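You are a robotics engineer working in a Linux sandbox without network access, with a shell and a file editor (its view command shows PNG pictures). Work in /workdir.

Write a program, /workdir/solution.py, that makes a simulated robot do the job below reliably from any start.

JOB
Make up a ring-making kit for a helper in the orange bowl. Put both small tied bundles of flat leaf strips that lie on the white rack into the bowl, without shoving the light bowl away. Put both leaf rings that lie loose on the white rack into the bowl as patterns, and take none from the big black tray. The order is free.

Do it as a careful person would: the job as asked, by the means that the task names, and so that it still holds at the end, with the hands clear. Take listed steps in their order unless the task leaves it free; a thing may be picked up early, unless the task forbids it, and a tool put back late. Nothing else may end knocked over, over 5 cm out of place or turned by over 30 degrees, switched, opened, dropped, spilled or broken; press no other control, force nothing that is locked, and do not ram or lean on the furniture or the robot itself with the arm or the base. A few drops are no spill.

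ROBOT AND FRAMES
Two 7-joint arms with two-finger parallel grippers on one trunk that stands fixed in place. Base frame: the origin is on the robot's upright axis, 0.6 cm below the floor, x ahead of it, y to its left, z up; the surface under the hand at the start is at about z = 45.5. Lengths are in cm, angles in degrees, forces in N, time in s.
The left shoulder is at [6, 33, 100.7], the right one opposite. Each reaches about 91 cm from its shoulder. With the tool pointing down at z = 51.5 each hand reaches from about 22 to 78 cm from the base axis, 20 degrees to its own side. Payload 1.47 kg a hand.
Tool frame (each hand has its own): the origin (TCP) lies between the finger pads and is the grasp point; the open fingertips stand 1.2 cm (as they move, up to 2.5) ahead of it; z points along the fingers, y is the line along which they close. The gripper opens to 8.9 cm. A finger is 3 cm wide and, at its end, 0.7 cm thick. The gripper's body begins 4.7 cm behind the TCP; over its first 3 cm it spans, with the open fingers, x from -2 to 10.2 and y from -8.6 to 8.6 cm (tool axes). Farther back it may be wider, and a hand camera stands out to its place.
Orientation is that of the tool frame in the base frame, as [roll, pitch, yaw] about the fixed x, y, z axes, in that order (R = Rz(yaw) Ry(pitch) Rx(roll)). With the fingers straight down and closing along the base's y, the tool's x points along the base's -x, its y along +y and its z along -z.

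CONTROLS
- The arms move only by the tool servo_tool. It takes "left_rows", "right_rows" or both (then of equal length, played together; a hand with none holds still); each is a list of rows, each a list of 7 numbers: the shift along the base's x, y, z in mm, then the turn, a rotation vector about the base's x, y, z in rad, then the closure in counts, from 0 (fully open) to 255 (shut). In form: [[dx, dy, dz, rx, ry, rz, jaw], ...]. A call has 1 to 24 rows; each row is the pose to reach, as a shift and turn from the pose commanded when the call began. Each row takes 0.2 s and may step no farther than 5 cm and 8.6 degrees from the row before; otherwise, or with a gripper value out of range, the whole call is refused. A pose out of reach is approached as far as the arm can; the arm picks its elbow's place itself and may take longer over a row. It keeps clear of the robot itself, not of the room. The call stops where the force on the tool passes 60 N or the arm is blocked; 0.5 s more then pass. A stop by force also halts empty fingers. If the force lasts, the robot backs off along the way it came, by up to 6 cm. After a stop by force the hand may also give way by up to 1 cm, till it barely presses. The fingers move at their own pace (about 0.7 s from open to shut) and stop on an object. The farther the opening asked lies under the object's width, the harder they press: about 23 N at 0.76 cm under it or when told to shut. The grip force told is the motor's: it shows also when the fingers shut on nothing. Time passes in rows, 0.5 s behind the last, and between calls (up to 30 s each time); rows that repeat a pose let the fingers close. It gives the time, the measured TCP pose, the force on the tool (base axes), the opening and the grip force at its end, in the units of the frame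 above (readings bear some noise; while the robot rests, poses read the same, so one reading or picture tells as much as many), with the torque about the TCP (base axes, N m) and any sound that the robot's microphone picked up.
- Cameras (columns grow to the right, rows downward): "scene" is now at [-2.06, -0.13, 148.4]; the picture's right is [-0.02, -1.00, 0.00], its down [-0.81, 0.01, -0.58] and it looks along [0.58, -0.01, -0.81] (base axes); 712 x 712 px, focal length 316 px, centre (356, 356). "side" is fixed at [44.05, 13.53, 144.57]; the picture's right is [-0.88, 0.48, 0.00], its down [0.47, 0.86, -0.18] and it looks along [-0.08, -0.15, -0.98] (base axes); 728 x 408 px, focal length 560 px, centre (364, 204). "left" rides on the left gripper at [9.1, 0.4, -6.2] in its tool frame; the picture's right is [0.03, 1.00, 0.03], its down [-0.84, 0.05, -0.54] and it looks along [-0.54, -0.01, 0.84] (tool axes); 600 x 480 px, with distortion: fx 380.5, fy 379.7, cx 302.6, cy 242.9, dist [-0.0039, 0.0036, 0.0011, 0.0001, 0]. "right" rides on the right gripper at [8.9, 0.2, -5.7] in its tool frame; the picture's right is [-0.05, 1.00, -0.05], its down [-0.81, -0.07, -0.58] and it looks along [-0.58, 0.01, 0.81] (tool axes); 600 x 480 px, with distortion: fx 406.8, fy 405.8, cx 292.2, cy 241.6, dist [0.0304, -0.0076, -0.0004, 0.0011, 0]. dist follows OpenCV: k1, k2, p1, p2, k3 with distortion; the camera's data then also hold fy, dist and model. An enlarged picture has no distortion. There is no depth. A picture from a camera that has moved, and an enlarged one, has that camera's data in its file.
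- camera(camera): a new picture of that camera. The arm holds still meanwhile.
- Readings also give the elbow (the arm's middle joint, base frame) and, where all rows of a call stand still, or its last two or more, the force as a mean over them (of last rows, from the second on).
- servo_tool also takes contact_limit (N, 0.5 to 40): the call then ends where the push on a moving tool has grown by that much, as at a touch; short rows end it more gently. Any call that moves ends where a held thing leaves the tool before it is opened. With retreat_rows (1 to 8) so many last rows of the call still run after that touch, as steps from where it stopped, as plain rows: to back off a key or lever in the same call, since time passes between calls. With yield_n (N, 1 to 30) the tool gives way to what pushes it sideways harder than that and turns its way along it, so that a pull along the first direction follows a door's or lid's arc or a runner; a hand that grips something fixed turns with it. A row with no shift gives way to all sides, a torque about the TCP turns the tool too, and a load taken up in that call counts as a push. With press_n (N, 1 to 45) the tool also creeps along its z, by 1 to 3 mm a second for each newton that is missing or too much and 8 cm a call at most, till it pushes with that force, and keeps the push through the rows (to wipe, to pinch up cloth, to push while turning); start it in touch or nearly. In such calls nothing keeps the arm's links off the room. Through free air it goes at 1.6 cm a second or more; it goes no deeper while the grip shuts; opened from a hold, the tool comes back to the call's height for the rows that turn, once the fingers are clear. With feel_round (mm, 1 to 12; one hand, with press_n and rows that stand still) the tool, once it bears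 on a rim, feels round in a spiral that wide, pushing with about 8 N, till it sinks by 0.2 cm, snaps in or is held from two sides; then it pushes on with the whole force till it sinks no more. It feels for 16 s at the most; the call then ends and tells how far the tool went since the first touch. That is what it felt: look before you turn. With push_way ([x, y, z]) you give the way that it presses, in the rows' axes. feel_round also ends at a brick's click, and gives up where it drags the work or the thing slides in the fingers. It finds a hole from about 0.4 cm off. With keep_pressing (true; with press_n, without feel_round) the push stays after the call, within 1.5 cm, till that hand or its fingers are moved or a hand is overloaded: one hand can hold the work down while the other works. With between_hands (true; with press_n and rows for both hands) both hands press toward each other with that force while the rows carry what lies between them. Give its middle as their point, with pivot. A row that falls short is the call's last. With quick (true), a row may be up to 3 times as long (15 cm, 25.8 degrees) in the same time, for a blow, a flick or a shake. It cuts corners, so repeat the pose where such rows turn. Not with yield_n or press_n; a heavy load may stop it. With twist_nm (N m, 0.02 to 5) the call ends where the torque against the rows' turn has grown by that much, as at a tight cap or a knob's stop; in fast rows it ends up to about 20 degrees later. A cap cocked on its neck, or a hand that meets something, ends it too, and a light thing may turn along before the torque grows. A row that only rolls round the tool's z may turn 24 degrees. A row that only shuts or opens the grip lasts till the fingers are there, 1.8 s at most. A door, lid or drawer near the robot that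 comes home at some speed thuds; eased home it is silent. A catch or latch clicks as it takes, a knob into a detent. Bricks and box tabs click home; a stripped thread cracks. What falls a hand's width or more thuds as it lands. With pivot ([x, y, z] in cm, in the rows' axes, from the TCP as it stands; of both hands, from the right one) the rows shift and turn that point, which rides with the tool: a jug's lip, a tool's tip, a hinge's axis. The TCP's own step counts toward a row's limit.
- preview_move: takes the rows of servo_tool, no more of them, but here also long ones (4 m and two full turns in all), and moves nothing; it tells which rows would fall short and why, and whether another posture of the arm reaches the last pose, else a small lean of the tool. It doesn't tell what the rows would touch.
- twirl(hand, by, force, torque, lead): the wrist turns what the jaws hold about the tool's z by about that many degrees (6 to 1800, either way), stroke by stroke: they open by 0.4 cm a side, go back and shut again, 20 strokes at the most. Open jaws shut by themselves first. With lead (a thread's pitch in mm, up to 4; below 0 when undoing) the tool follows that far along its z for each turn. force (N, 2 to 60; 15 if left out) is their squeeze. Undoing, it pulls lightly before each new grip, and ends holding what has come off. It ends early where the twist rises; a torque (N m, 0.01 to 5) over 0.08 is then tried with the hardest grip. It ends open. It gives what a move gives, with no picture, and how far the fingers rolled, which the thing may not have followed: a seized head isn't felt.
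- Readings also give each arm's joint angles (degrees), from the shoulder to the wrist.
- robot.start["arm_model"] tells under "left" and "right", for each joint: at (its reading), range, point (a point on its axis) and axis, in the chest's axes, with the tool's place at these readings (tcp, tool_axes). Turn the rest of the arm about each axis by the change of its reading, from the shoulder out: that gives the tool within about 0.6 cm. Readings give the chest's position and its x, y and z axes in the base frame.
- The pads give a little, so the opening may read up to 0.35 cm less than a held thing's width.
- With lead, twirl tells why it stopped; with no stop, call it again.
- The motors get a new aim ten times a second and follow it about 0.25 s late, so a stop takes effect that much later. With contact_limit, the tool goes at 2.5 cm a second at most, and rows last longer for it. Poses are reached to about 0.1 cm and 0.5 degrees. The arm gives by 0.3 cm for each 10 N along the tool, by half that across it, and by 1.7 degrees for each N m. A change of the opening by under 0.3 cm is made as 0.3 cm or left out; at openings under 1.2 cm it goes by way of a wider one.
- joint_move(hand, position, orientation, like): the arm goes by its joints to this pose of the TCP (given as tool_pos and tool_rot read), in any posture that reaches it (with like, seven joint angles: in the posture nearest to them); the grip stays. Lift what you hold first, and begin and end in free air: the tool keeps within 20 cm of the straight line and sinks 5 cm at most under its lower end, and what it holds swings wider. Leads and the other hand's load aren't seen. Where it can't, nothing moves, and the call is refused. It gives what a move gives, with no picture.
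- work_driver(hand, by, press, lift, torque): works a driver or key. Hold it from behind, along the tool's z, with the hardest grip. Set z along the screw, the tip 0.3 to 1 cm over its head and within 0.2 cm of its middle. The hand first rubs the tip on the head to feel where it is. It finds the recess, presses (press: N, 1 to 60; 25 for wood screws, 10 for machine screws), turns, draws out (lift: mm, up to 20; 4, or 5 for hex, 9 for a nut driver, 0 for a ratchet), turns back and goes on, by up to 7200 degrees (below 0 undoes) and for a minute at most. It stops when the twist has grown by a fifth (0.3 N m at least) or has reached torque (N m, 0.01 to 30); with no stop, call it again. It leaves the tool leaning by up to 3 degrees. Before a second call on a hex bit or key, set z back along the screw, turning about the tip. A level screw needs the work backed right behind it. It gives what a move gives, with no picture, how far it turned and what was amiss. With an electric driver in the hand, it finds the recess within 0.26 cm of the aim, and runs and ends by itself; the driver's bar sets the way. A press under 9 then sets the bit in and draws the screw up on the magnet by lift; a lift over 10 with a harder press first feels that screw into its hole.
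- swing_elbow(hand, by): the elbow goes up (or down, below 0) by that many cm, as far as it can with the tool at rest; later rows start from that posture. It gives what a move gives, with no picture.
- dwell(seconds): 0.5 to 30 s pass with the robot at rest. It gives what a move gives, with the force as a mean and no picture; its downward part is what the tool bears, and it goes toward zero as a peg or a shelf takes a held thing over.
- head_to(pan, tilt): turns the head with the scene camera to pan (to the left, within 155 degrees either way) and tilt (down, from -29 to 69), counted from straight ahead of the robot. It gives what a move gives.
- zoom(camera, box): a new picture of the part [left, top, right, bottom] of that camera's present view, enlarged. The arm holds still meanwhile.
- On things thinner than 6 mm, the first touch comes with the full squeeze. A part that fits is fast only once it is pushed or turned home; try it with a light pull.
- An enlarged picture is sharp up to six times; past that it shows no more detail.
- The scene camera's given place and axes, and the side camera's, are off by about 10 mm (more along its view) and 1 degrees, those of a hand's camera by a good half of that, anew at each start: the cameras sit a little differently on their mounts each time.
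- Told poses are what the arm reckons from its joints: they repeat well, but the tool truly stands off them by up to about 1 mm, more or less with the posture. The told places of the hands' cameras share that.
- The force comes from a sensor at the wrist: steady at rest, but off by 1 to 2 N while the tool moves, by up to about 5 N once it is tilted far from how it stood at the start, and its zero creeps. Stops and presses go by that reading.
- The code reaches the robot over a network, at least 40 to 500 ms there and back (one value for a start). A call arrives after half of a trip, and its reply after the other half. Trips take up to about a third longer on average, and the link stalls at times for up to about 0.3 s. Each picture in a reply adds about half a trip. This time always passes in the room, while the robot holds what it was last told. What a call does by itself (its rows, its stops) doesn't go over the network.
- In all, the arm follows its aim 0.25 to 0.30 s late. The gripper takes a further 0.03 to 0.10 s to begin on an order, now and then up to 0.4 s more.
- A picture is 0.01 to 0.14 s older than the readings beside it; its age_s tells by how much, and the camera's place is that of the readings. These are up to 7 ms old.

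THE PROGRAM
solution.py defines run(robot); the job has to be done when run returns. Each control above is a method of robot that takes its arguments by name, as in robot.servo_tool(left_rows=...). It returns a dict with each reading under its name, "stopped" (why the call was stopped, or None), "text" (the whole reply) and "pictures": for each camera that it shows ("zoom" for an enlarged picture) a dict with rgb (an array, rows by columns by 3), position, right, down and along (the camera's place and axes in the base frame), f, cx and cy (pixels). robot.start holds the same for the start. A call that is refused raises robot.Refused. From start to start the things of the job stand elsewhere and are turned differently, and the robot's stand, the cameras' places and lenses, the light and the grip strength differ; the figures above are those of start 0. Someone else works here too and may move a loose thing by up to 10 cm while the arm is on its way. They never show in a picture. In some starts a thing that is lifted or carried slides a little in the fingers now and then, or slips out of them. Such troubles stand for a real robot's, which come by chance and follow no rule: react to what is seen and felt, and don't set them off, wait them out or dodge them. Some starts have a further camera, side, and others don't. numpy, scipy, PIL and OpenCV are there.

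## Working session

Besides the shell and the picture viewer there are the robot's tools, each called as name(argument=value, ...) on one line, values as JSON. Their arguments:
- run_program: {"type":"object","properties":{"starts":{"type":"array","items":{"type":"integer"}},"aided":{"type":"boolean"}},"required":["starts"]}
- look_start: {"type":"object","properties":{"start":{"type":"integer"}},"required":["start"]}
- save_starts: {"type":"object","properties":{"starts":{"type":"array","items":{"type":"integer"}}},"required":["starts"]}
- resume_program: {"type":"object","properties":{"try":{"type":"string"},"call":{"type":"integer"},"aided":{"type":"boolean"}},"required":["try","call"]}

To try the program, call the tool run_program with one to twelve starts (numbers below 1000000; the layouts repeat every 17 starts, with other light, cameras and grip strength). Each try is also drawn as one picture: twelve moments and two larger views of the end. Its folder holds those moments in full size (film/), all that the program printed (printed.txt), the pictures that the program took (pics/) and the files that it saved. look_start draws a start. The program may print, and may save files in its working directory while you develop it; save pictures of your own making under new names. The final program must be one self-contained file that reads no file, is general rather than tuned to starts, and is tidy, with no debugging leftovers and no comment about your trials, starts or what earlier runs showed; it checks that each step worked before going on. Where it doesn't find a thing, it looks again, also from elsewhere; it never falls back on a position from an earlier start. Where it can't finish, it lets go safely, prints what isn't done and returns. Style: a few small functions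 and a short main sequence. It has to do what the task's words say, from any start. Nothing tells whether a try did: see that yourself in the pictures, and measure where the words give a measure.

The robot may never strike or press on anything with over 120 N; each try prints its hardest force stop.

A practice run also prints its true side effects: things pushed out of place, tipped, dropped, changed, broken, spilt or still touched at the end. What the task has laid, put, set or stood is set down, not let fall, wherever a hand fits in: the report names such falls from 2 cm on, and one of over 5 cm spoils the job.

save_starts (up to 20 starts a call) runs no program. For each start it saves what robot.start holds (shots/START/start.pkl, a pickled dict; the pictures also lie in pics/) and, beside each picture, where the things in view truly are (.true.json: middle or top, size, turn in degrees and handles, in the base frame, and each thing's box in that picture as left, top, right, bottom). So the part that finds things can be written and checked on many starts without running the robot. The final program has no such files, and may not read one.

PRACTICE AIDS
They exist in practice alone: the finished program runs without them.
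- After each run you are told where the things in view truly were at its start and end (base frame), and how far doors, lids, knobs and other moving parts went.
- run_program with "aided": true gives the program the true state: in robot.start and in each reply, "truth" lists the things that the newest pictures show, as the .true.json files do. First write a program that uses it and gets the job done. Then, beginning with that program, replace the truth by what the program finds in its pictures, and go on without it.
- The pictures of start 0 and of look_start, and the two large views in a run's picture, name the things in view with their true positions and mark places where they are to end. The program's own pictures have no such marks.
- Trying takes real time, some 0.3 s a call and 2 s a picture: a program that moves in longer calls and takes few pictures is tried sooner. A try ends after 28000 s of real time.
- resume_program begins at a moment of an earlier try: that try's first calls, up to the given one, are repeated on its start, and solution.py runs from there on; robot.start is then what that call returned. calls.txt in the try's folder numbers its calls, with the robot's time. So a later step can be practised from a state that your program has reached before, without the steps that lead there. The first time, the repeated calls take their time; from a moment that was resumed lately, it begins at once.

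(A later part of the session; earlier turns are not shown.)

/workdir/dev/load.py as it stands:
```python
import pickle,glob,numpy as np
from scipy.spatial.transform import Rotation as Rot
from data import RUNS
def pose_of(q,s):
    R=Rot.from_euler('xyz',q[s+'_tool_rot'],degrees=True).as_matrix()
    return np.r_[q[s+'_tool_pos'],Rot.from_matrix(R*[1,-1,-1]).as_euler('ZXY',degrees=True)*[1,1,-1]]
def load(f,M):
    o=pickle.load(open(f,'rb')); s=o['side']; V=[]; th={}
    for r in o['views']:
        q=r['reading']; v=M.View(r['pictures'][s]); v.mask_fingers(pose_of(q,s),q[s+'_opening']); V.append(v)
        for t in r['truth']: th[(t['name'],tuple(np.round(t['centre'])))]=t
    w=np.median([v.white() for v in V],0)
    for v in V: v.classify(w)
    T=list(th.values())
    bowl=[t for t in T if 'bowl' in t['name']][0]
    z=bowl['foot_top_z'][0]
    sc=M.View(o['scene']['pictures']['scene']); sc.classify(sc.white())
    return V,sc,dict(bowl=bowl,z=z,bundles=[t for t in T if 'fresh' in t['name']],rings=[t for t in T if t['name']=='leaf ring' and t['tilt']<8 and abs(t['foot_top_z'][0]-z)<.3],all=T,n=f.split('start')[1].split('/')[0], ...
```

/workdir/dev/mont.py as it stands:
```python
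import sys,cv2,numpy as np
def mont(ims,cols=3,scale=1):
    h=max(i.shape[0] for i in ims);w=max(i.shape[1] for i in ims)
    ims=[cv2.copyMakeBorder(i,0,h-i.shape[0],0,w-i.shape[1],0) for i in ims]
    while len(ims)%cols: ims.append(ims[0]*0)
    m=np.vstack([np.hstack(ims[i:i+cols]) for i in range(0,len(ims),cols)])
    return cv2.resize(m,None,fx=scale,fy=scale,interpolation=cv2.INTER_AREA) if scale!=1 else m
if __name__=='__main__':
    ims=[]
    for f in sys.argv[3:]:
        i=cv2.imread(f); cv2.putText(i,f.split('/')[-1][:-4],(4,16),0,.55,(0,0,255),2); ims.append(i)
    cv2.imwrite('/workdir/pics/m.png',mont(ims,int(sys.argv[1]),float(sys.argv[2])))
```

```bash
cd /workdir; sed -n 780,1100p dev/main.py; cat dev/dbg.py; cat dev/held.py; cat dev/rl.py
```

```text
    return np.where(clearance < 0.45, np.inf, 4 * np.maximum(1.4 - clearance, 0) ** 2)


def grips(thing, holds):
    """For some holds (tool angles and a shift along the thing), the poses that straddle it
    with the fingertips just off what it rests on, and the openings for them."""
    poses = np.c_[thing.centre + holds[:, 3:] * turn(thing.angles)[:, 0], holds[:, :3]]
    axes = tool_axes(poses)
    openings = np.ptp(axes[..., 1] @ thing.points().T, axis=1) + 1.25
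    lowest = 2.4 * axes[:, 2, 2] - 1.5 * abs(axes[:, 2, 0]) - (openings / 2 + 0.7) * abs(axes[:, 2, 1])
    wanted = (0.9 if thing.kind == "ring" else 0.5) - thing.size[2] / 2
    return backed_off(poses, (lowest - wanted) / axes[:, 2, 2]), openings


def plan_grip(arm, site, thing):
    """The hold, opening and way for taking a thing firmly and without touching its neighbours."""
    spins = (0, 180) if thing.kind == "bundle" else (90, 270) if thing.angles[1] else np.arange(0, 360, 15)
    shifts = np.linspace(-4, 4, 7) if thing.kind == "bundle" else [0]
    holds = lattice(thing.angles[0] + spins, np.arange(-12, 13, 3), np.arange(-30, 43, 6), shifts)
    holds = holds[abs(holds[:, 1]) * (abs(holds[:, 2]) / 10 + abs(holds[:, 3])) < 25]  # rolled pads let a thing pivot
    poses, openings = grips(thing, holds)
    costs = abs(holds[:, 1] / 9.5) ** 3 + (holds[:, 2] / 22) ** 2 + (holds[:, 3] / 3.5) ** 2
    for i in np.flatnonzero(arm.strain(poses) < HOPELESS):
        way = backed_off(poses[i], [0, 2, 4, HOVER])
        costs[i] += crowding(min(site.clearance(way, hand_shape(openings[i])).min(),
                                 site.clearance(way[2:], Load(thing, poses[i]).shape()).min()))
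    best, stops = best_way(arm, site, poses, costs, backed_off(poses, 2 * HOVER), hand_shape(FULL_OPENING))
    dbg("grip clearance", site.clearance(backed_off(poses[best], [0, 2, 4, HOVER]), hand_shape(openings[best])).round(2), "opening", openings[best].round(2), "shift", holds[best, 3].round(1)) #DBG
    return holds[best], openings[best], stops


def plan_drag(arm, site, thing):
    """For a thing that is hemmed in: the pose of the shut fingers on it, the way there, and the shift to more room."""
    shifts = np.array([length * unit(way) for length, way in lattice((2, 3.5, 5), np.arange(0, 360, 15))])
    outline = (thing.points() - thing.centre) * [1, -1, -1]
    room = np.array([site.clearance(np.linspace(thing.centre, thing.centre + shift, 6) @ np.eye(3, 6), outline)
                     for shift in shifts])
    gains = np.where(room.min(1) > room[:, 0] - 0.1, room[:, -1] - room[:, 0] + np.minimum(shifts @ site.back, 0), 0)
    if room[0, 0] > 3.5 or gains.max() < 0.5:
        raise OutOfReach("there is no more room nearby")
    shift = shifts[np.argmax(gains)]
    over = thing.centre + (thing.size[2] / 2 + tip_lead(0) + 0.3) * UP
    ways = lattice(np.arange(0, 360, 15), (0, 0.7, 1.4))
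    poses = np.c_[over + ways[:, 1:] * shift / np.linalg.norm(shift), ways[:, :1] * [1, 0, 0]]
    costs = 2 * ways[:, 1] + crowding(np.minimum(*(site.clearance(poses + np.r_[step, 0, 0, 0], hand_shape(0))
                                                   for step in (0 * shift, shift))))
    best, stops = best_way(arm, site, poses, costs, backed_off(poses, 2 * HOVER), hand_shape(FULL_OPENING))
    dbg("drag", shift.round(1), "room", room[np.argmax(gains)].round(1), "offset", ways[best]) #DBG
    return poses[best], stops, shift


def ring_slots(site, ring, toward):
    """Places with their costs: best on the bowl's bottom, to either side of a heading from its middle."""
    for share, side in lattice((0.8, 1.15, 1.7), np.arange(-180, 180, 12)):
        centre = site.bowl.top + share * ring.size[0] * unit(toward + side)
        slot = replace(ring, centre=centre).resting(site, site.things)
        for spin in range(0, 360, 15):
            yield replace(slot, angles=ring.angles + [spin, 0, 0]), abs(abs(side) - 48) / 25


def bundle_slots(site, bundle, toward):
    """Places with their costs: beside the bowl's middle, one end at the foot of the wall
    and the other, best toward a heading, over the rings and on the rim."""
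    length, width, height = bundle.size
    for turned, side, gap in lattice(np.arange(-180, 180, 5), (-1, 1), np.arange(1, 3, 0.2)):
        foot, rim = np.sqrt(np.maximum((np.array([0.77, 0.96]) * site.bowl.radius) ** 2 - (gap + width) ** 2, 1))
        slope, heading = np.arctan(0.565 * (site.bowl.top[2] - site.floor) / (foot + rim)), toward + turned
        ahead = (length * np.cos(slope) - height * np.sin(slope)) / 2 - foot
        slot = replace(bundle, centre=site.bowl.top + ahead * unit(heading) + side * (gap + width / 2) * unit(heading + 90),
                       angles=np.array([heading, 0, np.degrees(slope)])).resting(site, site.things)
        for angles in (slot.angles, slot.angles * [1, 1, -1] + [180, 0, 0]):
            yield replace(slot, angles=angles), gap + abs(turned) / 90 + np.linalg.norm(slot.centre - bundle.centre) / 20


@dataclass
class Load:
    """A thing in the fingers, by how it lay and the pose in which it was taken."""
    thing: Thing
    pose: np.ndarray

    def carried_to(self, pose):
        spin = turn(pose[3:]) @ turn(self.pose[3:]).T
        return replace(self.thing, centre=pose[:3] + spin @ (self.thing.centre - self.pose[:3]),
                       angles=angles_of(spin @ turn(self.thing.angles)))

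    def shape(self):
        held = (self.thing.points() - self.pose[:3]) @ tool_axes(self.pose)
        return np.concatenate([hand_shape(self.thing.size[1]), held])

    def poses_for(self, slots, slack):
        """The poses that bring it to the slots. With slack, the tool stands up by so many degrees."""
        angles = angles_of(turn([slot.angles for slot in slots]) @ turn(self.thing.angles).T @ turn(self.pose[3:]))
        eased = np.clip(angles, np.negative(slack), slack)
        poses = np.c_[[slot.centre for slot in slots], angles - eased]
        poses[:, :3] -= tool_axes(poses) @ ((self.thing.centre - self.pose[:3]) @ tool_axes(self.pose))
        poses[:, 2] += 0.25 + self.thing.size[1] / 2 * np.radians(np.linalg.norm(eased, axis=1))
        return poses


def carrying_lift(site, thing):
    """How far a thing has to rise to pass over the bowl's rim."""
    return max(site.bowl.top[2] + 2.5 - thing.points()[:, 2].min(), 1)


def plan_release(arm, site, load):
    """The pose in the bowl for what the hand holds, the way there, and the thing as it will lie."""
    toward = bearing(site.bowl.top - arm.shoulder) - 100 * arm.sign
    slots_for, slack = (ring_slots, (0, 10, 14)) if load.thing.kind == "ring" else (bundle_slots, (0, 18, 0))
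    slots, costs = zip(*slots_for(site, load.thing, toward))
    poses, slots = np.r_[load.poses_for(slots, 0), load.poses_for(slots, slack)], 2 * slots
    heights = np.array([slot.centre[2] for slot in slots])
    costs = (np.r_[costs, np.add(costs, 0.6)] + 3 * (heights - heights.min()) + (poses[:, 5] / 45) ** 2
             + abs(arm.twist(poses) - arm.twist(arm.pose)) / 150
             + crowding(site.clearance(poses, hand_shape(load.thing.size[1] + 0.7))))
    hovers = poses + np.outer([carrying_lift(site, slot) for slot in slots], [0, 0, 1, 0, 0, 0])
    best, stops = best_way(arm, site, poses, costs, hovers, load.shape())
    dbg("release", (slots[best].centre - site.bowl.top).round(2), slots[best].angles.round(), "toward", toward.round(), "clear", site.clearance(poses[best:best+1], hand_shape(load.thing.size[1] + 0.7)).round(2)) #DBG
    return poses[best], stops, slots[best]


# ---------------------------------------------------------------- the job

def close_look(arm, site, thing):
    """The thing as the hand sees it on its way down."""
    view, bowl = arm.picture(), site.bowl
    site.follow_bowl([view])
    seen = settle([view], site.without(thing), thing)
    dbg_thing("close look", seen) #DBG
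    if seen.score < 0.45 or max(np.linalg.norm([seen.centre - thing.centre, site.bowl.top - bowl.top], axis=1)) > 1.2:
        raise Trouble(f"the {thing.kind} or the bowl is no longer where it was")
    return seen


def pick(arm, site, thing):
    """Close the fingers on a thing, checking twice on the way down that it still lies there."""
    hold, opening, stops = plan_grip(arm, site.without(thing), thing)
    arm.go(*stops, opening=opening)
    for distance, limits in ((HOVER, {}), (0, {"contact_limit": 4})):
        seen = close_look(arm, site, thing)
        arm.go(backed_off(grips(seen, hold[None])[0][0], distance), **limits)
    with contextlib.suppress(Trouble):
        arm.set_fingers(seen.size[1] * GRIP[thing.kind])
    if not arm.holds() or arm.read("opening") > opening - 0.5:
        arm.set_fingers(opening)
        raise Trouble(f"the fingers got no proper hold of the {thing.kind}")
    if thing.kind == "bundle" and arm.read("opening") < seen.size[1:].mean():
        seen = replace(seen, size=seen.size[[0, 2, 1]]).resting(site)  # it lies on its narrow side
    site.things.remove(thing)
    return Load(seen, arm.pose)


def draw_clear(arm, site, thing):
    """Slide a thing into the open with the shut fingertips, so that the next try can take it."""
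    pose, stops, shift = plan_drag(arm, site.without(thing), thing)
    arm.go(*stops, opening=FULL_OPENING)
    close_look(arm, site, thing)
    arm.set_fingers(0)
    arm.go(pose, contact_limit=4)
    arm.go(*6 * [pose], press_n=5)
    arm.go(arm.pose + np.r_[shift, 0, 0, 0], step=0.5, press_n=5)
    raise Trouble(f"the {thing.kind} had to be drawn into the open")


def take_next(arm, site):
    """Pick up the next thing: the rings from far to near, since they go under the bundles,
    then the bundles from near to far, which makes room beside the tray."""
    loose = sorted((thing for thing in site.things if not site.contains(thing)),
                   key=lambda thing: site.from_bowl(thing.centre) * (-1 if thing.kind == "ring" else 1))
    if not loose:
        raise Trouble(f"no further {site.missing()[0]} shows on the rack")
    for kind, action, thing in itertools.product(SIZES, (pick, draw_clear), loose):
        with contextlib.suppress(OutOfReach):
            if thing.kind == kind:
                return action(arm, site, thing)
    raise OutOfReach(f"the {arm.side} hand has no clear way to what is left")


def check_hold(arm, site, load, view):
    """Make sure that the load is still in the fingers, and that a bundle has not swung round in them."""
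    expected = load.carried_to(arm.pose)
    if not arm.holds():
        raise Trouble(f"the {expected.kind} has left the fingers")
    if expected.kind == "bundle":
        seen = settle([view], site, expected, propped=True)
        dbg("   hold", round(seen.score, 2), (seen.centre - expected.centre).round(1), (seen.angles - expected.angles).round()) #DBG
        if seen.score < 0.5 or abs(seen.angles[2] - expected.angles[2]) > 13:
            raise Trouble("the bundle has shifted in the fingers")


def carry(arm, site, load):
    """Bring the load over its place in the bowl, as the bowl stands on arrival."""
    arm.go(raised(arm.pose, arm.pose[2] + carrying_lift(site, load.thing)), step=1.5)
    check_hold(arm, site, load, arm.picture())
    dbg_truth(arm, "lifted") #DBG
    for _ in range(4):
        pose, stops, slot = plan_release(arm, site, load)
        arm.go(*stops, step=3)
        bowl = site.bowl
        for rise in (0, 16):
            arm.withdraw(arm.pose[2] + rise)
            view = arm.picture()
            if site.follow_bowl([view]):
                break
        else:
            raise Trouble("the bowl is not under the hand")
        dbg_truth(arm, "over bowl") #DBG
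        check_hold(arm, site, load, view)
        shift = site.bowl.top - bowl.top
        if np.linalg.norm(shift) < 1:
            arm.go(stops[-1] + np.r_[shift, 0, 0, 0], step=3)
            return pose + np.r_[shift, 0, 0, 0], replace(slot, centre=slot.centre + shift)
    raise Trouble("the bowl does not stay in its place")


def set_down(arm, pose, width):
    """Lower the load to a pose, or till it touches just over it, let go and draw the hand out."""
    try:
        arm.go(pose, contact_limit=3)
    except Trouble:
        if not arm.holds() or np.linalg.norm(arm.pose[:3] - pose[:3]) > 2.5:
            raise
    dbg_look(arm, "lowered") #DBG
    arm.set_fingers(max(width, arm.read("opening")) + 0.7)
    arm.go(backed_off(arm.pose, 4), step=1)
    arm.withdraw(pose[2] + 12)


def check_bowl(arm, site, laid):
    """See from two sides that a thing lies in the bowl, and note how it and its like have settled."""
    views = [arm.look(site.bowl.top + 32 * UP + shift * site.back, site.bowl.top - 3 * UP, 100) for shift in (-8, 8)]
    site.follow_bowl(views)
    site.things.append(laid)
    for thing in site.in_bowl(laid.kind)[::-1]:
        site.things.remove(thing)
        seen = settle(views, site, thing, propped=thing.kind == "bundle")
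        dbg_thing("in bowl", seen) #DBG
        if seen.score < 0.4:
            raise Trouble(f"a {thing.kind} does not show where it was laid")
        site.things.append(seen)


def transfer(arm, site):
    """Move one thing into the bowl; if that fails with the thing in hand, put it back."""
    load = take_next(arm, site)
    try:
        pose, laid = carry(arm, site, load)
        set_down(arm, pose, laid.size[1])
    except Trouble:
        if arm.holds():
            arm.withdraw(site.floor + 15)
            arm.go(*route(arm, site, backed_off(load.pose, HOVER), load.shape()), step=3)
            set_down(arm, load.pose, load.thing.size[1])
        raise
    check_bowl(arm, site, laid)


def find_workplace(robot):
    """The bowl and the tray's rim, roughly, from the head camera."""
    for pan in (None, 0, 35, -35, 70, -70):
        if pan is not None:
            robot.head_to(pan=pan, tilt=60)
        view = View(robot.camera(camera="scene")["pictures"]["scene"])
        view.classify(view.white())
        bowl = spot_bowl(view, 49)
        if bowl:
            return bowl, *spot_tray(view, bowl)
    raise Trouble("no orange bowl is in sight")


def outlooks(bowl, heading, shift=(0, 0)):
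    """The camera's places and aims for a survey of the rack between the bowl and the tray."""
    ways, foot = np.array([back_of(bowl, heading), unit(heading)]), bowl.top - 0.65 * bowl.radius * UP
    return [(foot + np.add(eye, shift) @ ways + SURVEY_HEIGHT * UP, foot + aim @ ways, twist) for eye, aim, twist in SURVEY]


def fill_bowl(arms, site):
    """Move the things one by one. After any trouble, survey anew, from slightly different places."""
    bowl, setbacks = site.bowl, []
    while site.missing():
        try:
            transfer(arms[0], site)
        except Trouble as trouble:
            setbacks.append(site.missing())
            if setbacks.count(setbacks[-1]) > PATIENCE:
                raise
            print("Looking again:", trouble)
            arms[0].let_go(site.floor)
            if isinstance(trouble, OutOfReach) and np.linalg.norm(site.bowl.top - arms[1].shoulder) < 86:
                arms[0].park()
                arms.reverse()
            site.update(arms[0].survey(outlooks(bowl, site.heading, 3 * unit(137 * len(setbacks))[:2])))
            dbg_site(site, arms[0]) #DBG


def run(robot):
    robot = dbg_start(robot) #DBG
    arms, site = [Arm(robot, "left"), Arm(robot, "right")], None
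    try:
        for arm in arms:
            arm.park()
        bowl, rim, heading = find_workplace(robot)
        survey = outlooks(bowl, heading)
        arms.sort(key=lambda arm: max(np.linalg.norm(aim - arm.shoulder) for _, aim, _ in survey[-2:]))
        site = Site(arms[0].survey(survey), bowl, rim, heading)
        dbg_site(site, arms[0]) #DBG
        fill_bowl(arms, site)
    except (Trouble, robot.Refused) as trouble:
        print("Stopping:", trouble)
        with contextlib.suppress(Trouble, robot.Refused):
            if site:
                arms[0].let_go(site.floor)
    missing = site.missing() if site else WANTED * list(SIZES)
    print(f"Not in the bowl: {', '.join(missing)}." if missing else "Both rings and both bundles are in the bowl.")


# debugging aids
import pickle as _pickle
np.set_printoptions(suppress=True, linewidth=220)
_S = {"truth": [], "log": [], "n": 0, "last": {}}

import builtins as _b
def print(*a):
    with open("log.txt", "a") as f: _b.print(*a, file=f)
    if str(a[0]).startswith(("Looking", "Stopping", "Not in", "Both")): _b.print(*a)

def dbg(*a): print(*a)

class _Spy:
    def __init__(s, robot): s._r = robot; s.start = robot.start; s.Refused = robot.Refused
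    def __getattr__(s, name):
        f = getattr(s._r, name)
        def g(**kw):
            r = f(**kw); _S["n"] += 1
            if r.get("pictures"):
                if "truth" in r: _S["truth"] = r["truth"]
                _pickle.dump(dict(r, reading=_S["last"]), open("v%03d.pkl" % _S["n"], "wb"))
            elif "left_tool_pos" in r or "right_tool_pos" in r: _S["last"] = {k: v for k, v in r.items() if k != "truth"}
            return r
        return g

def dbg_start(robot): return _Spy(robot)

def dbg_move(arm, goal):
    r = arm.reading
    snd = [v for k, v in r.items() if "sound" in k or "hear" in k]
    print("  #%d t%.0f" % (_S["n"], r["clock"]), arm.side[0], goal.round(1), "err %.2f" % np.linalg.norm(arm.pose[:3] - goal[:3]), np.round(arm.read("joint angles")).astype(int), "F", arm.read("wrist_force"), "open", arm.read("opening"), arm.read("grip_force"), r["stopped"] or "", *snd)

def _task():
    return [t for t in _S["truth"] if t["name"] in ("leaf ring", "fresh strip bundle", "orange bowl")]

def dbg_thing(tag, t):
    c = [u for u in _task() if t.kind in u["name"]]
    u = min(c, key=lambda u: np.linalg.norm(u["centre"] - t.centre)) if c else None
    print(tag, "#%d" % _S["n"], t.kind, t.centre.round(2), t.angles.round(), "score %.2f" % t.score, *(("err", (t.centre - u["centre"]).round(2), "yaw", u["yaw"], "tilt", u["tilt"]) if u else ()))

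def dbg_look(arm, tag):
    if not LOOKS: return
    arm.picture(); dbg_truth(arm, tag)

def dbg_truth(arm, tag):
    p = arm.pose[:3]
    print(tag, "#%d" % _S["n"], "tcp", p, *["| %s %s yaw %s tilt %s z %s" % (t["name"][-4:], t["centre"], t["yaw"], t["tilt"], t["foot_top_z"]) for t in _task() if np.linalg.norm((t["centre"] - p)[:2]) < 6])

def dbg_site(site, arm):
    print("SITE", arm.side, "floor %.2f" % site.floor, "bowl", site.bowl.top.round(2), round(site.bowl.radius, 2), "rim", site.rim.round(1), site.heading, "mount", arm.mount.round(2))
    for t in site.things: print("  ", t.kind, t.centre.round(2), t.angles.round(), round(t.score, 2))
    d = dict(site.__dict__); d["bowl"] = site.bowl.__dict__; d["things"] = [t.__dict__ for t in site.things]
    _pickle.dump(dict(site=d, mount=arm.mount, white=arm.white, side=arm.side), open("site%03d.pkl" % _S["n"], "wb"))
"""In-hand fits on recorded pictures."""
from rl import *; import re,sys
from dataclasses import replace
M.dbg=lambda *a:0
def cases(runs):
    for run in runs:
        s,d=site_of(run); L=open(log_of(run)).read().split('\n'); seen=None; inb=[]
        for i,l in enumerate(L):
            m=re.match(r'(close look|in bowl) #(\d+) (\w+) \[(.*?)\] \[(.*?)\]',l)
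            if m:
                t=M.Thing(m[3],np.array(m[4].split(),float),np.array(m[5].split(),float),M.SIZES[m[3]]*s.bowl.radius/10)
                if m[1]=='in bowl': inb=[o for o in inb if o.kind!=t.kind or np.linalg.norm(o.centre-t.centre)>2]+[t]
                else:
                    seen=t; g=re.search(r'\[(.*?)\]',L[i+1]); grip=np.array(g[1].split(),float) if g else None
            m=re.match(r'(lifted|over bowl) #(\d+)',l)
            if m and seen.kind=='bundle' and int(m[2]) in numbers(run):
                v=view_of(run,int(m[2]),d); s.things=list(inb); v.discount_bowl(s.bowl)
                yield run,m[1],s,v,seen,grip
def moved(t,a,b):
    R=M.turn(b[3:])@M.turn(a[3:]).T
    return replace(t,centre=b[:3]+R@(t.centre-a[:3]),angles=M.angles_of(R@M.turn(t.angles)))
def draw(v,ts):
    im=v.rgb[...,::-1].copy()
    for t,c in zip(ts,[(255,0,0),(0,0,255)]): cv2.polylines(im,[cv2.convexHull(v.project(t.points()).astype(np.int32))],True,c,2)
    return im
if __name__=='__main__':
    ims=[]
    for run,tag,s,v,seen,grip in cases(sys.argv[1:]):
        p=moved(seen,grip,v.pose); f=M.settle([v],s,p,propped=True)
        u=min((t for t in v.truth if 'fresh' in t['name']),key=lambda t:np.linalg.norm(t['centre']-p.centre))
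        print(run,tag,v.n,'pred err',(p.centre-u['centre']).round(1),p.angles.round(),'%.2f'%M.likeness([v],s,p),'| fit err',(f.centre-u['centre']).round(1),f.angles.round(),'%.2f %.2f'%(M.likeness([v],s,f),f.score),'| true',u['yaw'],u['tilt'],'low %.1f %.1f %.1f'%(p.points()[:,2].min(),f.points()[:,2].min(),u['foot_top_z'][0]))
        ims.append(draw(v,[p,f]))
    cv2.imwrite('/workdir/pics/m.png',mont(ims[:20],5,.55))
import pickle,glob,numpy as np,cv2,os
import main as M
from load import pose_of
from mont import mont
np.set_printoptions(suppress=True,linewidth=200)
M.dbg=print
def site_of(run,k=0):
    d=pickle.load(open(sorted(glob.glob(f'/workdir/runs/{run}/site*.pkl'))[k],'rb'))
    s=M.Site.__new__(M.Site); s.__dict__.update(d['site']); s.bowl=M.Bowl(**s.bowl); s.things=[M.Thing(**t) for t in s.things]
    return s,d
def view_of(run,n,d):
    r=pickle.load(open(f'/workdir/runs/{run}/v{n:03d}.pkl','rb')); side=list(r['pictures'])[0]
    v=M.View(r['pictures'][side]); q=r['reading']; v.pose=pose_of(q,side); v.opening=q[side+'_opening']; v.mask_fingers(v.pose,v.opening); v.remount(d['mount']); v.classify(d['white']); v.truth=r.get('truth'); v.n=n
    return v
def numbers(run): return sorted(int(os.path.basename(f)[1:4]) for f in glob.glob(f'/workdir/runs/{run}/v*.pkl'))
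def grey(a): return cv2.cvtColor(np.clip(a*255,0,255).astype(np.uint8),cv2.COLOR_GRAY2BGR)
def log_of(run):
    f=f'/workdir/runs/{run}/log.txt'
    return f if os.path.exists(f) else f'/workdir/runs/{run}/printed.txt'
```

```bash
cd /workdir/dev; python3 slides.py 016 2>&1 | cut -c1-200; sed -n 20,130p ../runs/016_start19/log.txt | cut -c1-230
```

```text
start17 | r -0.3,0.3 -0.3,0.3 -0.3,0.3 | r 0.0,-0.2 0.1,-0.0 0.0,0.0 | b 0.1,0.1,-0 0.1,0.2,1 0.0,0.1,1 | b -0.1,0.1,2 -0.2,0.6,-1 -0.2,0.6,-1
start18 | r 0.1,-0.0 0.1,-0.0 0.1,-0.0 | r 0.0,0.1 -0.0,0.1 -0.1,0.2 | b 9.0,0.9,-0 9.0,0.8,0 9.1,0.8,-0 | b -0.0,-0.0,-0 -0.0,-0.1,0 0.0,-0.1,0 | b 0.1,-0.1,-0 0.0,-0.1,1 0.1,-0.1,1
start19 | r -0.1,-0.1 -0.1,-0.1 -0.1,-0.1 | r -0.0,-0.2 -0.1,-0.1 -0.1,-0.1 -0.1,0.1,-0 | b -0.2,-0.1,3 -0.1,-0.0,-0 -0.2,-0.0,0 | b 0.0,0.1,-0 0.1,0.1,0 0.0,0.1,-0
start20 | r -0.0,0.1 -0.0,0.1 -0.1,0.1 | r -0.1,-0.2 -0.1,-0.1 -0.1,-0.1 | b 0.0,0.1,-0 -0.1,0.1,-0 -0.1,-0.0,-0 | b -0.1,0.2,-0 -0.1,0.2,-0 -0.0,0.2,-0
start26 | r 0.0,0.1 0.0,0.4 0.1,0.3 | r 0.1,-0.0 0.1,0.0 0.1,-0.0 | b -0.1,-0.1,-0 -0.1,-0.0,-0 -0.1,-0.0,-0 0.0,0.1,-0 -0.0,0.1,3 -0.0,0.0,-0 0.1,0.3,-1 -0.0,0.1,2
start28 | r -0.0,0.0 0.4,0.2 0.3,0.3 | r 0.0,-0.1 -0.2,0.0 -0.2,-0.0 | b -0.0,-0.1,-0 0.0,-0.0,-0 0.1,0.0,0 | b -0.1,-0.0,-0 -0.1,-0.0,4 -0.1,-0.1,4
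start29 | r 0.1,-0.1 0.1,-0.1 0.1,-0.0 | r 0.0,0.1 0.1,0.0 0.1,0.1 | b 0.0,-0.1,-0 0.1,-0.0,0 0.0,-0.0,0 | b 0.1,-0.0,-0 0.0,0.0,0 0.1,-0.0,-0
start31 | r 0.0,0.0 -0.1,0.3 -0.0,0.3 | r 0.1,0.1 0.0,0.1 -0.0,0.0 | b 0.1,0.2,3 0.2,0.2,0 0.2,0.1,-0 | b -0.1,0.1,-0 -0.2,0.1,1 -0.0,0.1,-0
start32 | r 0.1,0.0 0.1,0.1 0.0,0.0 | r 0.2,-0.0 0.1,0.0 0.1,0.0 0.0,-0.1,5 -0.0,0.1,3 -0.1,-0.1,5 0.0,-0.1,2 0.0,-0.1,3
start33 | r 0.1,-0.0 0.0,0.1 0.1,-0.0 | r 0.0,0.2 0.1,0.2 0.1,0.2 | b 0.1,-0.0,-0 0.0,-0.0,0 0.0,-0.1,0 | b -0.0,0.0,-0 -0.0,0.0,0 -0.0,-0.1,0
   ring [ 54.11 -10.79  45.02] [-10.   0.   0.] 0.83
   bundle [ 37.76 -11.36  44.67] [7. 0. 0.] 0.88
   bundle [50.64 -2.44 44.67] [1. 0. 0.] 0.84
plan [67.6 -8.8 47.4 34.  -6.  18. ] cost 1.37 strain 0.37 twist 13.0
preview every row is in reach
grip clearance [1.26 1.87 2.4  2.38] opening 5.52 shift 0.0
  #27 t50 r [ 63.5 -10.   59.7  34.   -6.   18. ] err 0.05 [ 35  63  -9  96  46   4 -48] F [-0.1, 0.2, -0.1] open 5.47 0.1 
bowl now None
close look #28 ring [68.33 -8.65 45.02] [17.  0.  0.] score 0.77 err [ 0.03  0.05 -0.28] yaw -89.0 tilt 3
  #29 t52 r [65.5 -9.5 53.5 34.  -6.  18. ] err 0.05 [ 36  76 -12  81  47   7 -46] F [-0.2, 0.3, -0.1] open 5.47 0.0 
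bowl now None
close look #30 ring [68.3  -8.68 45.02] [10.  0.  0.] score 0.85 err [ 0.    0.02 -0.28] yaw -89.0 tilt 3
  #31 t55 r [67.5 -8.9 47.4 34.  -6.  18. ] err 0.05 [ 34  91 -14  63  43  11 -40] F [-0.2, 0.1, 0.4] open 5.47 0.0 
  #32 t57 r [67.5 -9.  47.4 34.1 -5.8 17.9] err 0.03 [ 34  91 -14  63  43  11 -40] F [-0.1, 0.0, 0.2] open 3.2 3.1 stopped in row 2 (right hand): the held thing left the tool; the commanded pose is now the measured one
  #33 t59 r [64.7 -9.8 56.2 34.1 -5.8 17.9] err 0.10 [ 35  70  -9  89  46   5 -47] F [-0.2, 0.2, -0.3] open 3.2 0.9 
Looking again: the ring has left the fingers
  #35 t61 r [ 60.9 -10.9  67.4  34.1  -5.8  18. ] err 0.03 [ 41  48 -14 110  47   7 -48] F [-0.1, 0.0, -0.2] open 3.17 1.5 
  #36 t64 r [ 44.   12.4  72.9 135.4  -4.4  25.9] err 0.12 [  24   45   22  101   19   36 -112] F [0.3, -0.6, 0.0] open 8.89 0.1  thud
  #38 t67 r [ 41.3  11.2  73.9 186.2  -5.2  17.3] err 0.10 [  28   46   23   93   -1   53 -141] F [-0.1, -0.4, -0.2] open 8.89 0.0 
  #40 t69 r [ 40.2  -3.6  73.3 142.9  -9.5  23.6] err 0.14 [   2   28   30  132   26   27 -139] F [-0.2, 0.0, 0.0] open 8.89 0.0 
  #42 t72 r [ 37.9 -17.9  72.5  92.7  -6.5  31. ] err 0.10 [ -27   19   44  152   82   17 -160] F [-0.2, 0.1, -0.3] open 8.89 0.1 
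  #44 t74 r [ 46.8 -25.4  72.5 124.8 -12.9  34.3] err 0.11 [ -29   30   25  129   32   42 -162] F [0.1, -0.2, 0.0] open 8.89 0.0 
  #46 t76 r [ 54.6 -13.3  73.3 160.9  -6.6  22.9] err 0.07 [  -3   43   22   99    4   56 -150] F [0.1, -0.3, -0.5] open 8.89 0.1 
  #48 t78 r [ 53.6   0.2  73.  139.9  -7.7  26.3] err 0.02 [   7   47   24   97   14   45 -128] F [-0.2, 0.0, -0.1] open 8.89 0.0 
  #50 t80 r [ 56.9   6.4  73.4 118.2  -2.2  21.2] err 0.03 [ 20  51  15  86  14  42 -99] F [-0.4, 0.2, 0.0] open 8.89 0.1 
  #52 t82 r [59.7 -6.3 73.3 86.8 -9.1 23.1] err 0.13 [  9  39  17 112  30  14 -96] F [-0.1, -0.1, -0.3] open 8.89 0.1 
  #54 t84 r [ 61.1 -15.7  72.4  66.3  -7.2  33.5] err 0.07 [ -20   44   38  119   45    0 -109] F [-0.1, -0.1, -0.3] open 8.89 0.0 
  #56 t86 r [ 59.5 -26.1  71.8  80.4  -7.4  42.4] err 0.10 [ -42   48   41  118   37   23 -131] F [-0.3, -0.2, -0.5] open 8.89 0.1 
bowl now [38.79 11.75 49.66]
SITE right floor 43.36 bowl [38.79 11.75 49.66] 9.87 rim [ 40.5 -16.   51.2] 270.0 mount [-0.8   0.19  0.27  0.04 -0.07 -0.25]
   ring [ 53.94 -10.57  45.02] [-3.  0.  0.] 0.72
   ring [ 53.18 -14.96  45.31] [127.  90.   0.] 0.71
   bundle [ 37.77 -11.32  44.67] [7. 0. 0.] 0.89
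   bundle [50.59 -2.45 44.67] [1. 0. 0.] 0.86
plan [ 54.  -10.4  46.8  57.1   0.   -6. ] cost 0.07 strain 0.0 twist 32.0
preview every row is in reach
grip clearance [1.43 1.83 2.05 2.76] opening 5.14 shift 0.0
  #59 t93 r [54.8 -9.3 59.7 57.1  0.  -6. ] err 0.03 [ 45  59 -18  98  25  33 -45] F [-0.1, -0.4, 0.2] open 5.08 0.0 
bowl now None
close look #60 ring [ 53.83 -10.65  45.02] [-7.  0.  0.] score 0.92 err [-0.07 -0.05 -0.18] yaw -75.0 tilt 0
  #61 t94 r [54.3 -9.9 53.3 57.1  0.  -6. ] err 0.12 [ 43  68 -16  92  28  29 -47] F [-0.5, -0.1, -0.4] open 5.08 0.0 
bowl now None
close look #62 ring [ 53.83 -10.68  45.02] [-8.  0.  0.] score 0.93 err [-0.07 -0.08 -0.18] yaw -75.0 tilt 0
  #63 t98 r [ 53.9 -10.5  46.8  57.1   0.   -6. ] err 0.09 [ 40  79 -14  84  28  26 -46] F [-0.3, -0.5, -0.1] open 5.08 0.2 
  #64 t100 r [ 53.9 -10.4  46.8  56.8   0.1  -5.9] err 0.10 [ 40  79 -14  84  28  26 -46] F [-0.1, -0.5, -0.2] open 3.38 0.2 stopped in row 2 (right hand): the held thing left the tool; the commanded pose is now the measured one
  #65 t101 r [ 53.9 -10.5  46.9  56.8   0.1  -5.9] err 0.00 [ 40  79 -14  84  28  26 -46] F [-0.2, -0.4, -0.4] open 5.08 0.0 
Looking again: the fingers got no proper hold of the ring
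  #66 t104 r [55.1 -8.7 67.4 56.8  0.1 -5.9] err 0.04 [ 48  49 -22 101  22  40 -43] F [0.1, 0.2, -0.6] open 5.08 0.0 
  #67 t107 r [ 45.9  16.3  73.2 136.2   3.3  23.3] err 0.10 [  37   53   10   79   19   54 -104] F [-0.2, -0.7, -0.6] open 8.89 0.0 
  #69 t109 r [ 43.2  14.7  73.4 182.    1.5  21.4] err 0.08 [  38   58   14   68    2   71 -136] F [0.0, -0.1, -0.1] open 8.89 0.1 
  #71 t112 r [ 42.2   0.4  73.3 144.8  -1.5  21.9] err 0.12 [  24   32   13  117   22   40 -128] F [-0.1, -0.4, -0.2] open 8.89 0.1 
  #73 t114 r [ 40.1 -14.   73.1  96.8  -2.6  23.7] err 0.08 [   5   16   20  146   63   19 -134] F [-0.1, -0.2, -0.2] open 8.89 0.1 
  #75 t117 r [ 49.  -21.2  72.6 130.7  -6.6  29.9] err 0.06 [  -3   31    8  121   33   47 -155] F [-0.1, -0.4, -0.5] open 8.89 0.1 
  #77 t119 r [ 56.6  -9.   73.1 164.7   1.5  23.9] err 0.12 [  15   51    8   80    7   69 -147] F [-0.3, -0.5, -0.3] open 8.89 0.0 
  #79 t121 r [ 55.5   4.2  73.1 142.1   0.2  24.2] err 0.11 [  24   55    9   75   17   61 -122] F [-0.1, -1.0, -0.6] open 8.89 0.0 
  #81 t123 r [ 58.   10.   74.  109.8   3.3  15.9] err 0.11 [ 34  56   2  71  19  53 -86] F [0.0, -0.6, -0.2] open 8.89 0.1 
  #83 t124 r [61.8 -2.4 74.1 89.4 -5.6 15.4] err 0.04 [ 30  43  -4  97  27  30 -85] F [-0.6, 0.1, 0.3] open 8.89 0.1 
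  #85 t127 r [ 63.1 -11.9  73.1  69.7  -7.1  25.1] err 0.08 [ 13  39   7 110  48  14 -98] F [-0.2, 0.0, -0.1] open 8.89 0.1 
  #87 t128 r [ 61.7 -22.3  72.3  85.   -6.1  34.7] err 0.07 [ -13   41   17  110   49   32 -130] F [-0.6, 0.3, -0.4] open 8.89 0.1 
bowl now [38.77 11.78 49.66]
SITE right floor 43.36 bowl [38.77 11.78 49.66] 9.87 rim [ 40.5 -16.   51.2] 270.0 mount [-0.8   0.19  0.27  0.04 -0.07 -0.25]
   ring [ 53.19 -14.99  45.31] [127.  90.   0.] 0.63
   ring [ 53.91 -10.51  45.02] [-6.  0.  0.] 0.59
   bundle [ 37.79 -11.33  44.67] [8. 0. 0.] 0.89
   bundle [50.6  -2.44 44.67] [1. 0. 0.] 0.85
plan [ 54.  -10.5  46.8  99.3   3.    0. ] cost 0.05 strain 0.0 twist 74.0
preview every row is in reach
grip clearance [1.74 1.98 3.19 3.41] opening 5.35 shift 0.0
  #90 t136 r [ 54.7 -10.4  59.8  99.3   3.    0. ] err 0.05 [ 36  55 -10 102  21  28 -89] F [-0.3, -0.4, -0.3] open 5.4 0.1 
bowl now None
close look #91 ring [ 53.87 -10.68  45.02] [-12.   0.   0.] score 0.81 err [ 0.07 -0.08 -0.18] yaw -75.0 tilt 0
  #92 t137 r [ 54.3 -10.6  53.3  99.3   3.    0. ] err 0.07 [ 34  65  -8  96  21  23 -89] F [-0.5, -0.6, -0.7] open 5.4 0.1 
bowl now None
close look #93 ring [ 53.9  -10.77  45.02] [3. 0. 0.] score 0.83 err [ 0.1  -0.17 -0.18] yaw -75.0 tilt 0
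  #94 t140 r [ 54.  -10.8  46.8  99.3   3.    0. ] err 0.04 [ 32  77  -7  87  23  20 -90] F [-0.2, -0.1, -0.3] open 5.4 0.1 
  #95 t142 r [ 54.  -10.8  46.8  99.1   3.    0.2] err 0.03 [ 32  77  -7  87  23  20 -90] F [-0.1, -0.2, -0.1] open 3.24 2.4 stopped in row 2 (right hand): the held thing left the tool; the commanded pose is now the measured one
  #96 t144 r [ 54.4 -10.7  55.6  99.1   3.    0.3] err 0.08 [ 33  62  -8  99  21  24 -89] F [0.0, -0.3, -0.2] open 3.2 1.4 
lifted #97 tcp [ 54.39 -10.8   55.64] | ring [54.3, -10.7, 54.1] yaw -69.0 tilt 4 z [52.3, 55.9] | ring [53.2, -15.0, 45.3] yaw -144.0 tilt 90 z [42.7, 47.9]
plan [ 35.8  10.7  48.2 174.1   3.    0.3] cost 0.61 strain 0.01 twist 118.0
preview every row is in reach
release [-2.93 -1.17 -3.51] [78.  0.  0.] toward 154.0 clear [1.13]
  #99 t148 r [ 35.8  10.7  55.9 174.1   3.    0.3] err 0.07 [  56   60    0  101   -2   22 -116] F [-0.1, -0.3, -0.1] open 3.2 1.5 
bowl now [38.87 11.67 49.66]
over bowl #100 tcp [35.83 10.72 55.85] | bowl [38.8, 11.8, 46.7] yaw -100.0 tilt 0 z [43.5, 49.9] | ring [35.7, 10.6, 54.3] yaw 6.0 tilt 4 z [52.5, 56.1]
  #101 t149 r [ 35.9  10.5  55.9 174.1   3.    0.3] err 0.07 [  56   60    0  101   -2   22 -116] F [-0.2, -0.4, -0.1] open 3.2 1.3 
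  #102 t153 r [ 35.9  10.5  48.2 174.1   3.    0.3] err 0.05 [  56   74    0   90   -3   19 -116] F [-0.1, -0.3, 0.2] open 3.2 1.5 
lowered #103 tcp [35.99 10.54 48.2 ] | bowl [38.8, 11.8, 46.7] yaw -100.0 tilt 0 z [43.5, 49.9] | ring [35.8, 10.5, 46.7] yaw 6.0 tilt 4 z [44.8, 48.5]
  #104 t154 r [ 36.   10.5  48.2 174.1   3.1   0.4] err 0.01 [  56   74    0   90   -3   19 -116] F [-0.1, -0.3, 0.2] open 4.68 0.0 
  #105 t156 r [ 36.   10.7  52.2 174.1   3.1   0.4] err 0.03 [  55   67    0   96   -4   20 -115] F [0.0, 0.2, -0.1] open 4.68 0.2 
  #106 t157 r [ 36.1  11.2  60.2 174.1   3.1   0.4] err 0.09 [  56   54    0  104   -3   26 -116] F [-0.2, 0.0, -0.2] open 4.68 0.1 
  #107 t159 r [ 38.2   9.7  74.  160.9  -4.3  11.8] err 0.10 [  39   34   11  112   12   36 -123] F [-0.4, 0.0, -0.5] open 8.89 0.0 
  #109 t161 r [ 49.3   8.1  71.7 142.5   7.9  34.2] err 0.11 [  26   60   10   71   22   70 -118] F [-0.2, -0.4, -0.5] open 8.89 0.0 
bowl now [38.84 11.77 49.66]
in bowl #110 ring [35.94 10.42 46.15] [69.  0.  0.] score 0.83 err [-0.16  0.02  0.25] yaw 12.0 tilt 0
plan [ 53.2 -13.6  49.7  90.    0.    0. ] cost 3.89 strain 0.0 twist 68.0
preview every row is in reach
drag [0. 5. 0.] room [-1.6 -0.6  0.4  1.4  2.4  3.4] offset [90.   1.4]
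  #112 t164 r [ 53.2 -13.6  62.7  90.    0.    0. ] err 0.04 [ 37  48 -13 114  27  21 -87] F [-0.3, -0.2, -0.3] open 8.89 0.0 
bowl now None
close look #113 ring [ 53.23 -14.99  45.31] [124.  90.   0.] score 0.87 err [0.03 0.01 0.01] yaw -144.0 tilt 90
  #114 t166 r [ 53.2 -13.6  62.7  90.   -0.2   0.1] err 0.05 [ 37  48 -13 114  27  21 -87] F [-0.1, -0.2, -0.1] open 0.0 23.0 
  #115 t172 r [ 53.2 -13.6  49.7  90.    0.    0. ] err 0.05 [ 32  70  -7  99  29  14 -89] F [0.1, -0.1, -0.3] open 0.0 22.4 
  #116 t174 r [ 53.2 -13.6  49.7  90.    0.    0. ] err 0.66 [ 32  71  -7  98  29  14 -88] F [0.7, -1.1, 2.5] open 0.0 22.1 
  #117 t176 r [53.3 -8.6 49.1 90.  -0.1 -0.1] err 0.60 [ 38  74  -8  91  28  17 -82] F [-0.4, -0.2, -0.2] open 0.0 22.6 
Looking again: the ring had to be drawn into the open
  #118 t179 r [53.3 -8.5 67.4 90.   0.3 -0.3] err 0.08 [ 44  43 -16 111  23  29 -78] F [-0.1, -0.2, -0.1] open 0.0 22.2 
  #119 t181 r [ 46.9  11.9  72.5 132.1  -0.1  30.4] err 0.20 [  30   49   11   90   30   48 -117] F [-0.4, -0.6, -0.3] open 8.89 0.1 
  #121 t184 r [ 44.5  10.6  73.2 182.4  -6.3  23.6] err 0.12 [  31   52   15   82    9   62 -147] F [0.2, -0.2, -0.2] open 8.89 0.2 
  #123 t187 r [ 43.1  -4.1  72.7 138.8  -6.   29. ] err 0.08 [  15   31   14  122   36   40 -143] F [-0.3, 0.0, -0.3] open 8.89 0.1 
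  #125 t189 r [ 40.7 -18.1  72.4  89.2  -0.1  31.8] err 0.05 [  -2   18   15  146   73   28 -146] F [0.0, -0.2, -0.3] open 8.89 0.1 
  #127 t192 r [ 49.7 -25.6  72.1 123.   -7.9  38.2] err 0.07 [  -9   35    4  117   39   55 -161] F [0.0, -0.3, -0.2] open 8.89 0.0 
```

```bash
cd /workdir; ls runs/016_start19 | grep -v pkl; ls runs/016_start19/film; ls runs | tail -30; sed -n 28,40p runs/016_start19/calls.txt | cut -c1-300; grep -l "left the tool" runs/*/log.txt runs/*/printed.txt
```

```text
calls.txt
film
film.png
log.txt
pics
printed.txt
solution.py
00_0s.png
01_24s.png
02_52s.png
03_78s.png
04_104s.png
05_132s.png
06_156s.png
07_194s.png
08_241s.png
09_300s.png
10_353s.png
11_423s.png
010_start13
010_start15
010_start16
010_start2
010_start3
010_start4
010_start5
010_start7
011_start0
012_start0
013_start24
013_start25
013_start27
014_start21
014_start22
014_start23
014_start25
014_start27
014_start30
015_start25
016_start17
016_start18
016_start19
016_start20
016_start26
016_start28
016_start29
016_start31
016_start32
016_start33
28 49.7 s camera
29 51.6 s servo_tool
30 51.7 s camera
31 55.0 s servo_tool
32 56.8 s servo_tool
33 58.9 s servo_tool
34 58.9 s camera
35 60.6 s servo_tool
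36 64.4 s servo_tool
37 64.5 s camera
38 66.8 s servo_tool
39 66.8 s camera
40 69.2 s servo_tool
runs/016_start19/log.txt
```

```bash
cd /workdir; sed -n 130,215p runs/016_start19/log.txt | grep -v "open 8.89" | cut -c1-230
```

```text
bowl now [38.78 11.73 49.66]
SITE right floor 43.36 bowl [38.78 11.73 49.66] 9.87 rim [ 40.5 -16.   51.2] 270.0 mount [-0.8   0.19  0.27  0.04 -0.07 -0.25]
   ring [35.88 10.38 46.15] [69.  0.  0.] 0.83
   ring [ 54.49 -13.65  45.31] [147.  90.   0.] 0.76
   bundle [ 37.76 -11.3   44.67] [7. 0. 0.] 0.89
   bundle [50.56 -2.41 44.67] [1. 0. 0.] 0.86
plan [ 54.5 -13.6  49.7  90.    0.    0. ] cost 1.34 strain 0.0 twist 68.0
preview every row is in reach
drag [2.5 4.3 0. ] room [-0.1  0.7  1.6  2.5  3.3  3.4] offset [90.  0.]
bowl now None
close look #143 ring [ 54.59 -13.74  45.31] [145.  90.   0.] score 0.90 err [0.19 0.16 0.01] yaw -129.0 tilt 90
  #144 t208 r [ 54.5 -13.6  62.7  90.3   0.   -0.2] err 0.02 [ 39  50 -16 110  30  24 -89] F [-0.1, 0.1, 0.0] open 0.0 23.0 
  #145 t214 r [ 54.5 -13.6  49.7  90.    0.    0. ] err 0.02 [ 34  71  -9  95  33  16 -91] F [0.4, -0.2, 0.0] open 0.0 22.7 
  #146 t216 r [ 54.5 -13.6  49.7  90.    0.    0. ] err 0.61 [ 33  72  -9  95  33  16 -91] F [0.1, -0.2, 1.0] open 0.0 22.5 
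  #147 t219 r [57.  -9.3 49.1 90.   0.   0. ] err 0.40 [ 37  77 -12  83  30  23 -84] F [0.1, 0.3, 0.0] open 0.0 22.2 
Looking again: the ring had to be drawn into the open
  #148 t221 r [57.  -9.3 67.4 90.   0.1 -0.2] err 0.07 [ 43  48 -19 103  26  34 -82] F [-0.4, 0.1, -0.3] open 0.0 23.1 
bowl now [38.8  11.72 49.66]
SITE right floor 43.36 bowl [38.8  11.72 49.66] 9.87 rim [ 40.5 -16.   51.2] 270.0 mount [-0.8   0.19  0.27  0.04 -0.07 -0.25]
   ring [35.9  10.37 46.15] [69.  0.  0.] 0.83
   ring [ 55.32 -12.19  45.31] [141.  90.   0.] 0.79
   bundle [ 37.79 -11.33  44.67] [8. 0. 0.] 0.88
   bundle [50.65 -2.45 44.67] [1. 0. 0.] 0.85
plan [ 55.6 -11.4  47.6 411.   -6.  -18. ] cost 2.83 strain 0.03 twist 27.0
preview every row is in reach
grip clearance [0.71 1.32 1.92 2.68] opening 5.18 shift 0.0
  #172 t248 r [ 57.1  -7.5  59.9  51.   -6.  -18. ] err 0.08 [ 55  74 -35  75  29  57 -32] F [-0.3, -0.1, -0.3] open 5.18 0.0 
bowl now None
close look #173 ring [ 55.29 -12.3   45.31] [144.  90.   0.] score 0.77 err [-0.01 -0.    0.01] yaw 50.0 tilt 90
  #174 t250 r [ 56.3  -9.6  53.8  51.   -6.  -18. ] err 0.04 [ 53  81 -33  73  32  52 -33] F [-0.1, 0.0, -0.6] open 5.18 0.1 
bowl now None
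close look #175 ring [ 55.31 -12.4   45.31] [127.  90.   0.] score 0.71 err [ 0.01 -0.1   0.01] yaw 50.0 tilt 90
  #176 t253 r [ 55.6 -11.6  47.7  51.   -6.  -18. ] err 0.08 [ 50  88 -30  69  32  47 -33] F [0.0, 0.2, -0.3] open 5.18 0.0 
  #177 t254 r [ 55.5 -11.7  47.6  51.   -5.8 -18.1] err 0.05 [ 50  88 -31  69  32  47 -32] F [-0.1, -0.2, -0.5] open 3.13 1.8 
  #178 t256 r [ 56.6  -8.8  56.4  51.   -6.4 -18. ] err 0.06 [ 55  77 -34  75  30  53 -32] F [0.0, -0.2, -0.7] open 3.13 1.5 
lifted #179 tcp [56.58 -8.82 56.43] | ring [56.3, -9.5, 54.2] yaw 49.0 tilt 91 z [51.7, 56.7]
plan [40.5 14.6 49.6 66.   0.  -4. ] cost 3.5 strain 0.0 twist 12.0
preview every row is in reach
release [ 1.69  2.67 -3.32] [142.  90.   0.] toward 154.0 clear [1.3]
  #181 t261 r [40.5 14.6 57.4 66.   0.  -4. ] err 0.06 [ 74  70 -24  82  35  40 -31] F [-0.1, 0.2, -0.2] open 3.13 1.6 
bowl now [38.78 11.79 49.66]
over bowl #182 tcp [40.54 14.6  57.33] | bowl [38.8, 11.8, 46.7] yaw -100.0 tilt 0 z [43.5, 49.9] | ring [40.4, 14.4, 54.9] yaw 62.0 tilt 84 z [52.0, 57.9]
  #183 t262 r [40.5 14.6 57.4 66.   0.  -4. ] err 0.06 [ 74  70 -24  82  35  40 -31] F [0.3, -0.1, -0.4] open 3.13 1.7 
  #184 t265 r [40.5 14.6 49.6 66.   0.  -4. ] err 0.05 [ 71  82 -22  71  37  37 -30] F [0.2, -0.1, -0.4] open 3.13 2.3 
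lowered #185 tcp [40.45 14.61 49.58] | bowl [38.8, 11.8, 46.7] yaw -100.0 tilt 0 z [43.5, 49.9] | ring [40.3, 14.5, 47.2] yaw 62.0 tilt 84 z [44.3, 50.1]
  #186 t267 r [40.4 14.6 49.6 66.  -0.  -3.8] err 0.08 [ 71  82 -22  71  37  37 -30] F [0.1, -0.2, -0.1] open 4.61 0.0 
  #187 t269 r [40.5 14.8 53.6 66.  -0.  -3.9] err 0.18 [ 72  76 -22  77  36  38 -31] F [0.1, 0.1, -0.2] open 4.61 0.1 
  #188 t270 r [40.9 15.3 61.6 66.   0.  -3.7] err 0.13 [ 75  65 -26  85  35  43 -31] F [-0.3, -0.3, -0.6] open 4.61 0.1 
bowl now [38.78 11.72 49.66]
in bowl #192 ring [40.16 14.85 46.34] [161.  90.   0.] score 0.94 err [-0.14 -0.05  0.24] yaw 69.0 tilt 90
in bowl #192 ring [35.95 10.53 46.15] [76.  0.  0.] score 0.81 err [-0.15  0.13  0.25] yaw 12.0 tilt 0
plan [ 50.6  -2.5  46.3 181.2   0.    0. ] cost 0.32 strain 0.21 twist 147.0
preview every row is in reach
grip clearance [2.87 3.04 3.04 3.04] opening 4.85 shift 0.0
  #194 t281 r [ 50.6  -2.5  59.3 181.2   0.    0. ] err 0.08 [  41   56   -6  103   13   22 -155] F [0.3, -0.1, -0.2] open 4.9 0.0 
bowl now None
close look #195 bundle [50.65 -2.55 44.67] [1. 0. 0.] score 0.86 err [ 0.05 -0.05 -0.23] yaw 1.0 tilt 0
  #196 t283 r [ 50.7  -2.6  52.8 181.2   0.    0. ] err 0.05 [  40   66   -5   97   14   18 -157] F [0.1, 0.1, -0.2] open 4.9 0.0 
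bowl now None
close look #197 bundle [48.43 -2.63 44.67] [1. 0. 0.] score 0.89 err [ 0.23 -0.03 -0.23] yaw 0.0 tilt 0
Looking again: the bundle or the bowl is no longer where it was
  #198 t285 r [ 50.7  -2.6  67.4 181.7  -0.1  -0.1] err 0.05 [  43   43   -8  110   12   28 -156] F [0.1, 0.2, -0.3] open 4.9 0.0 
```

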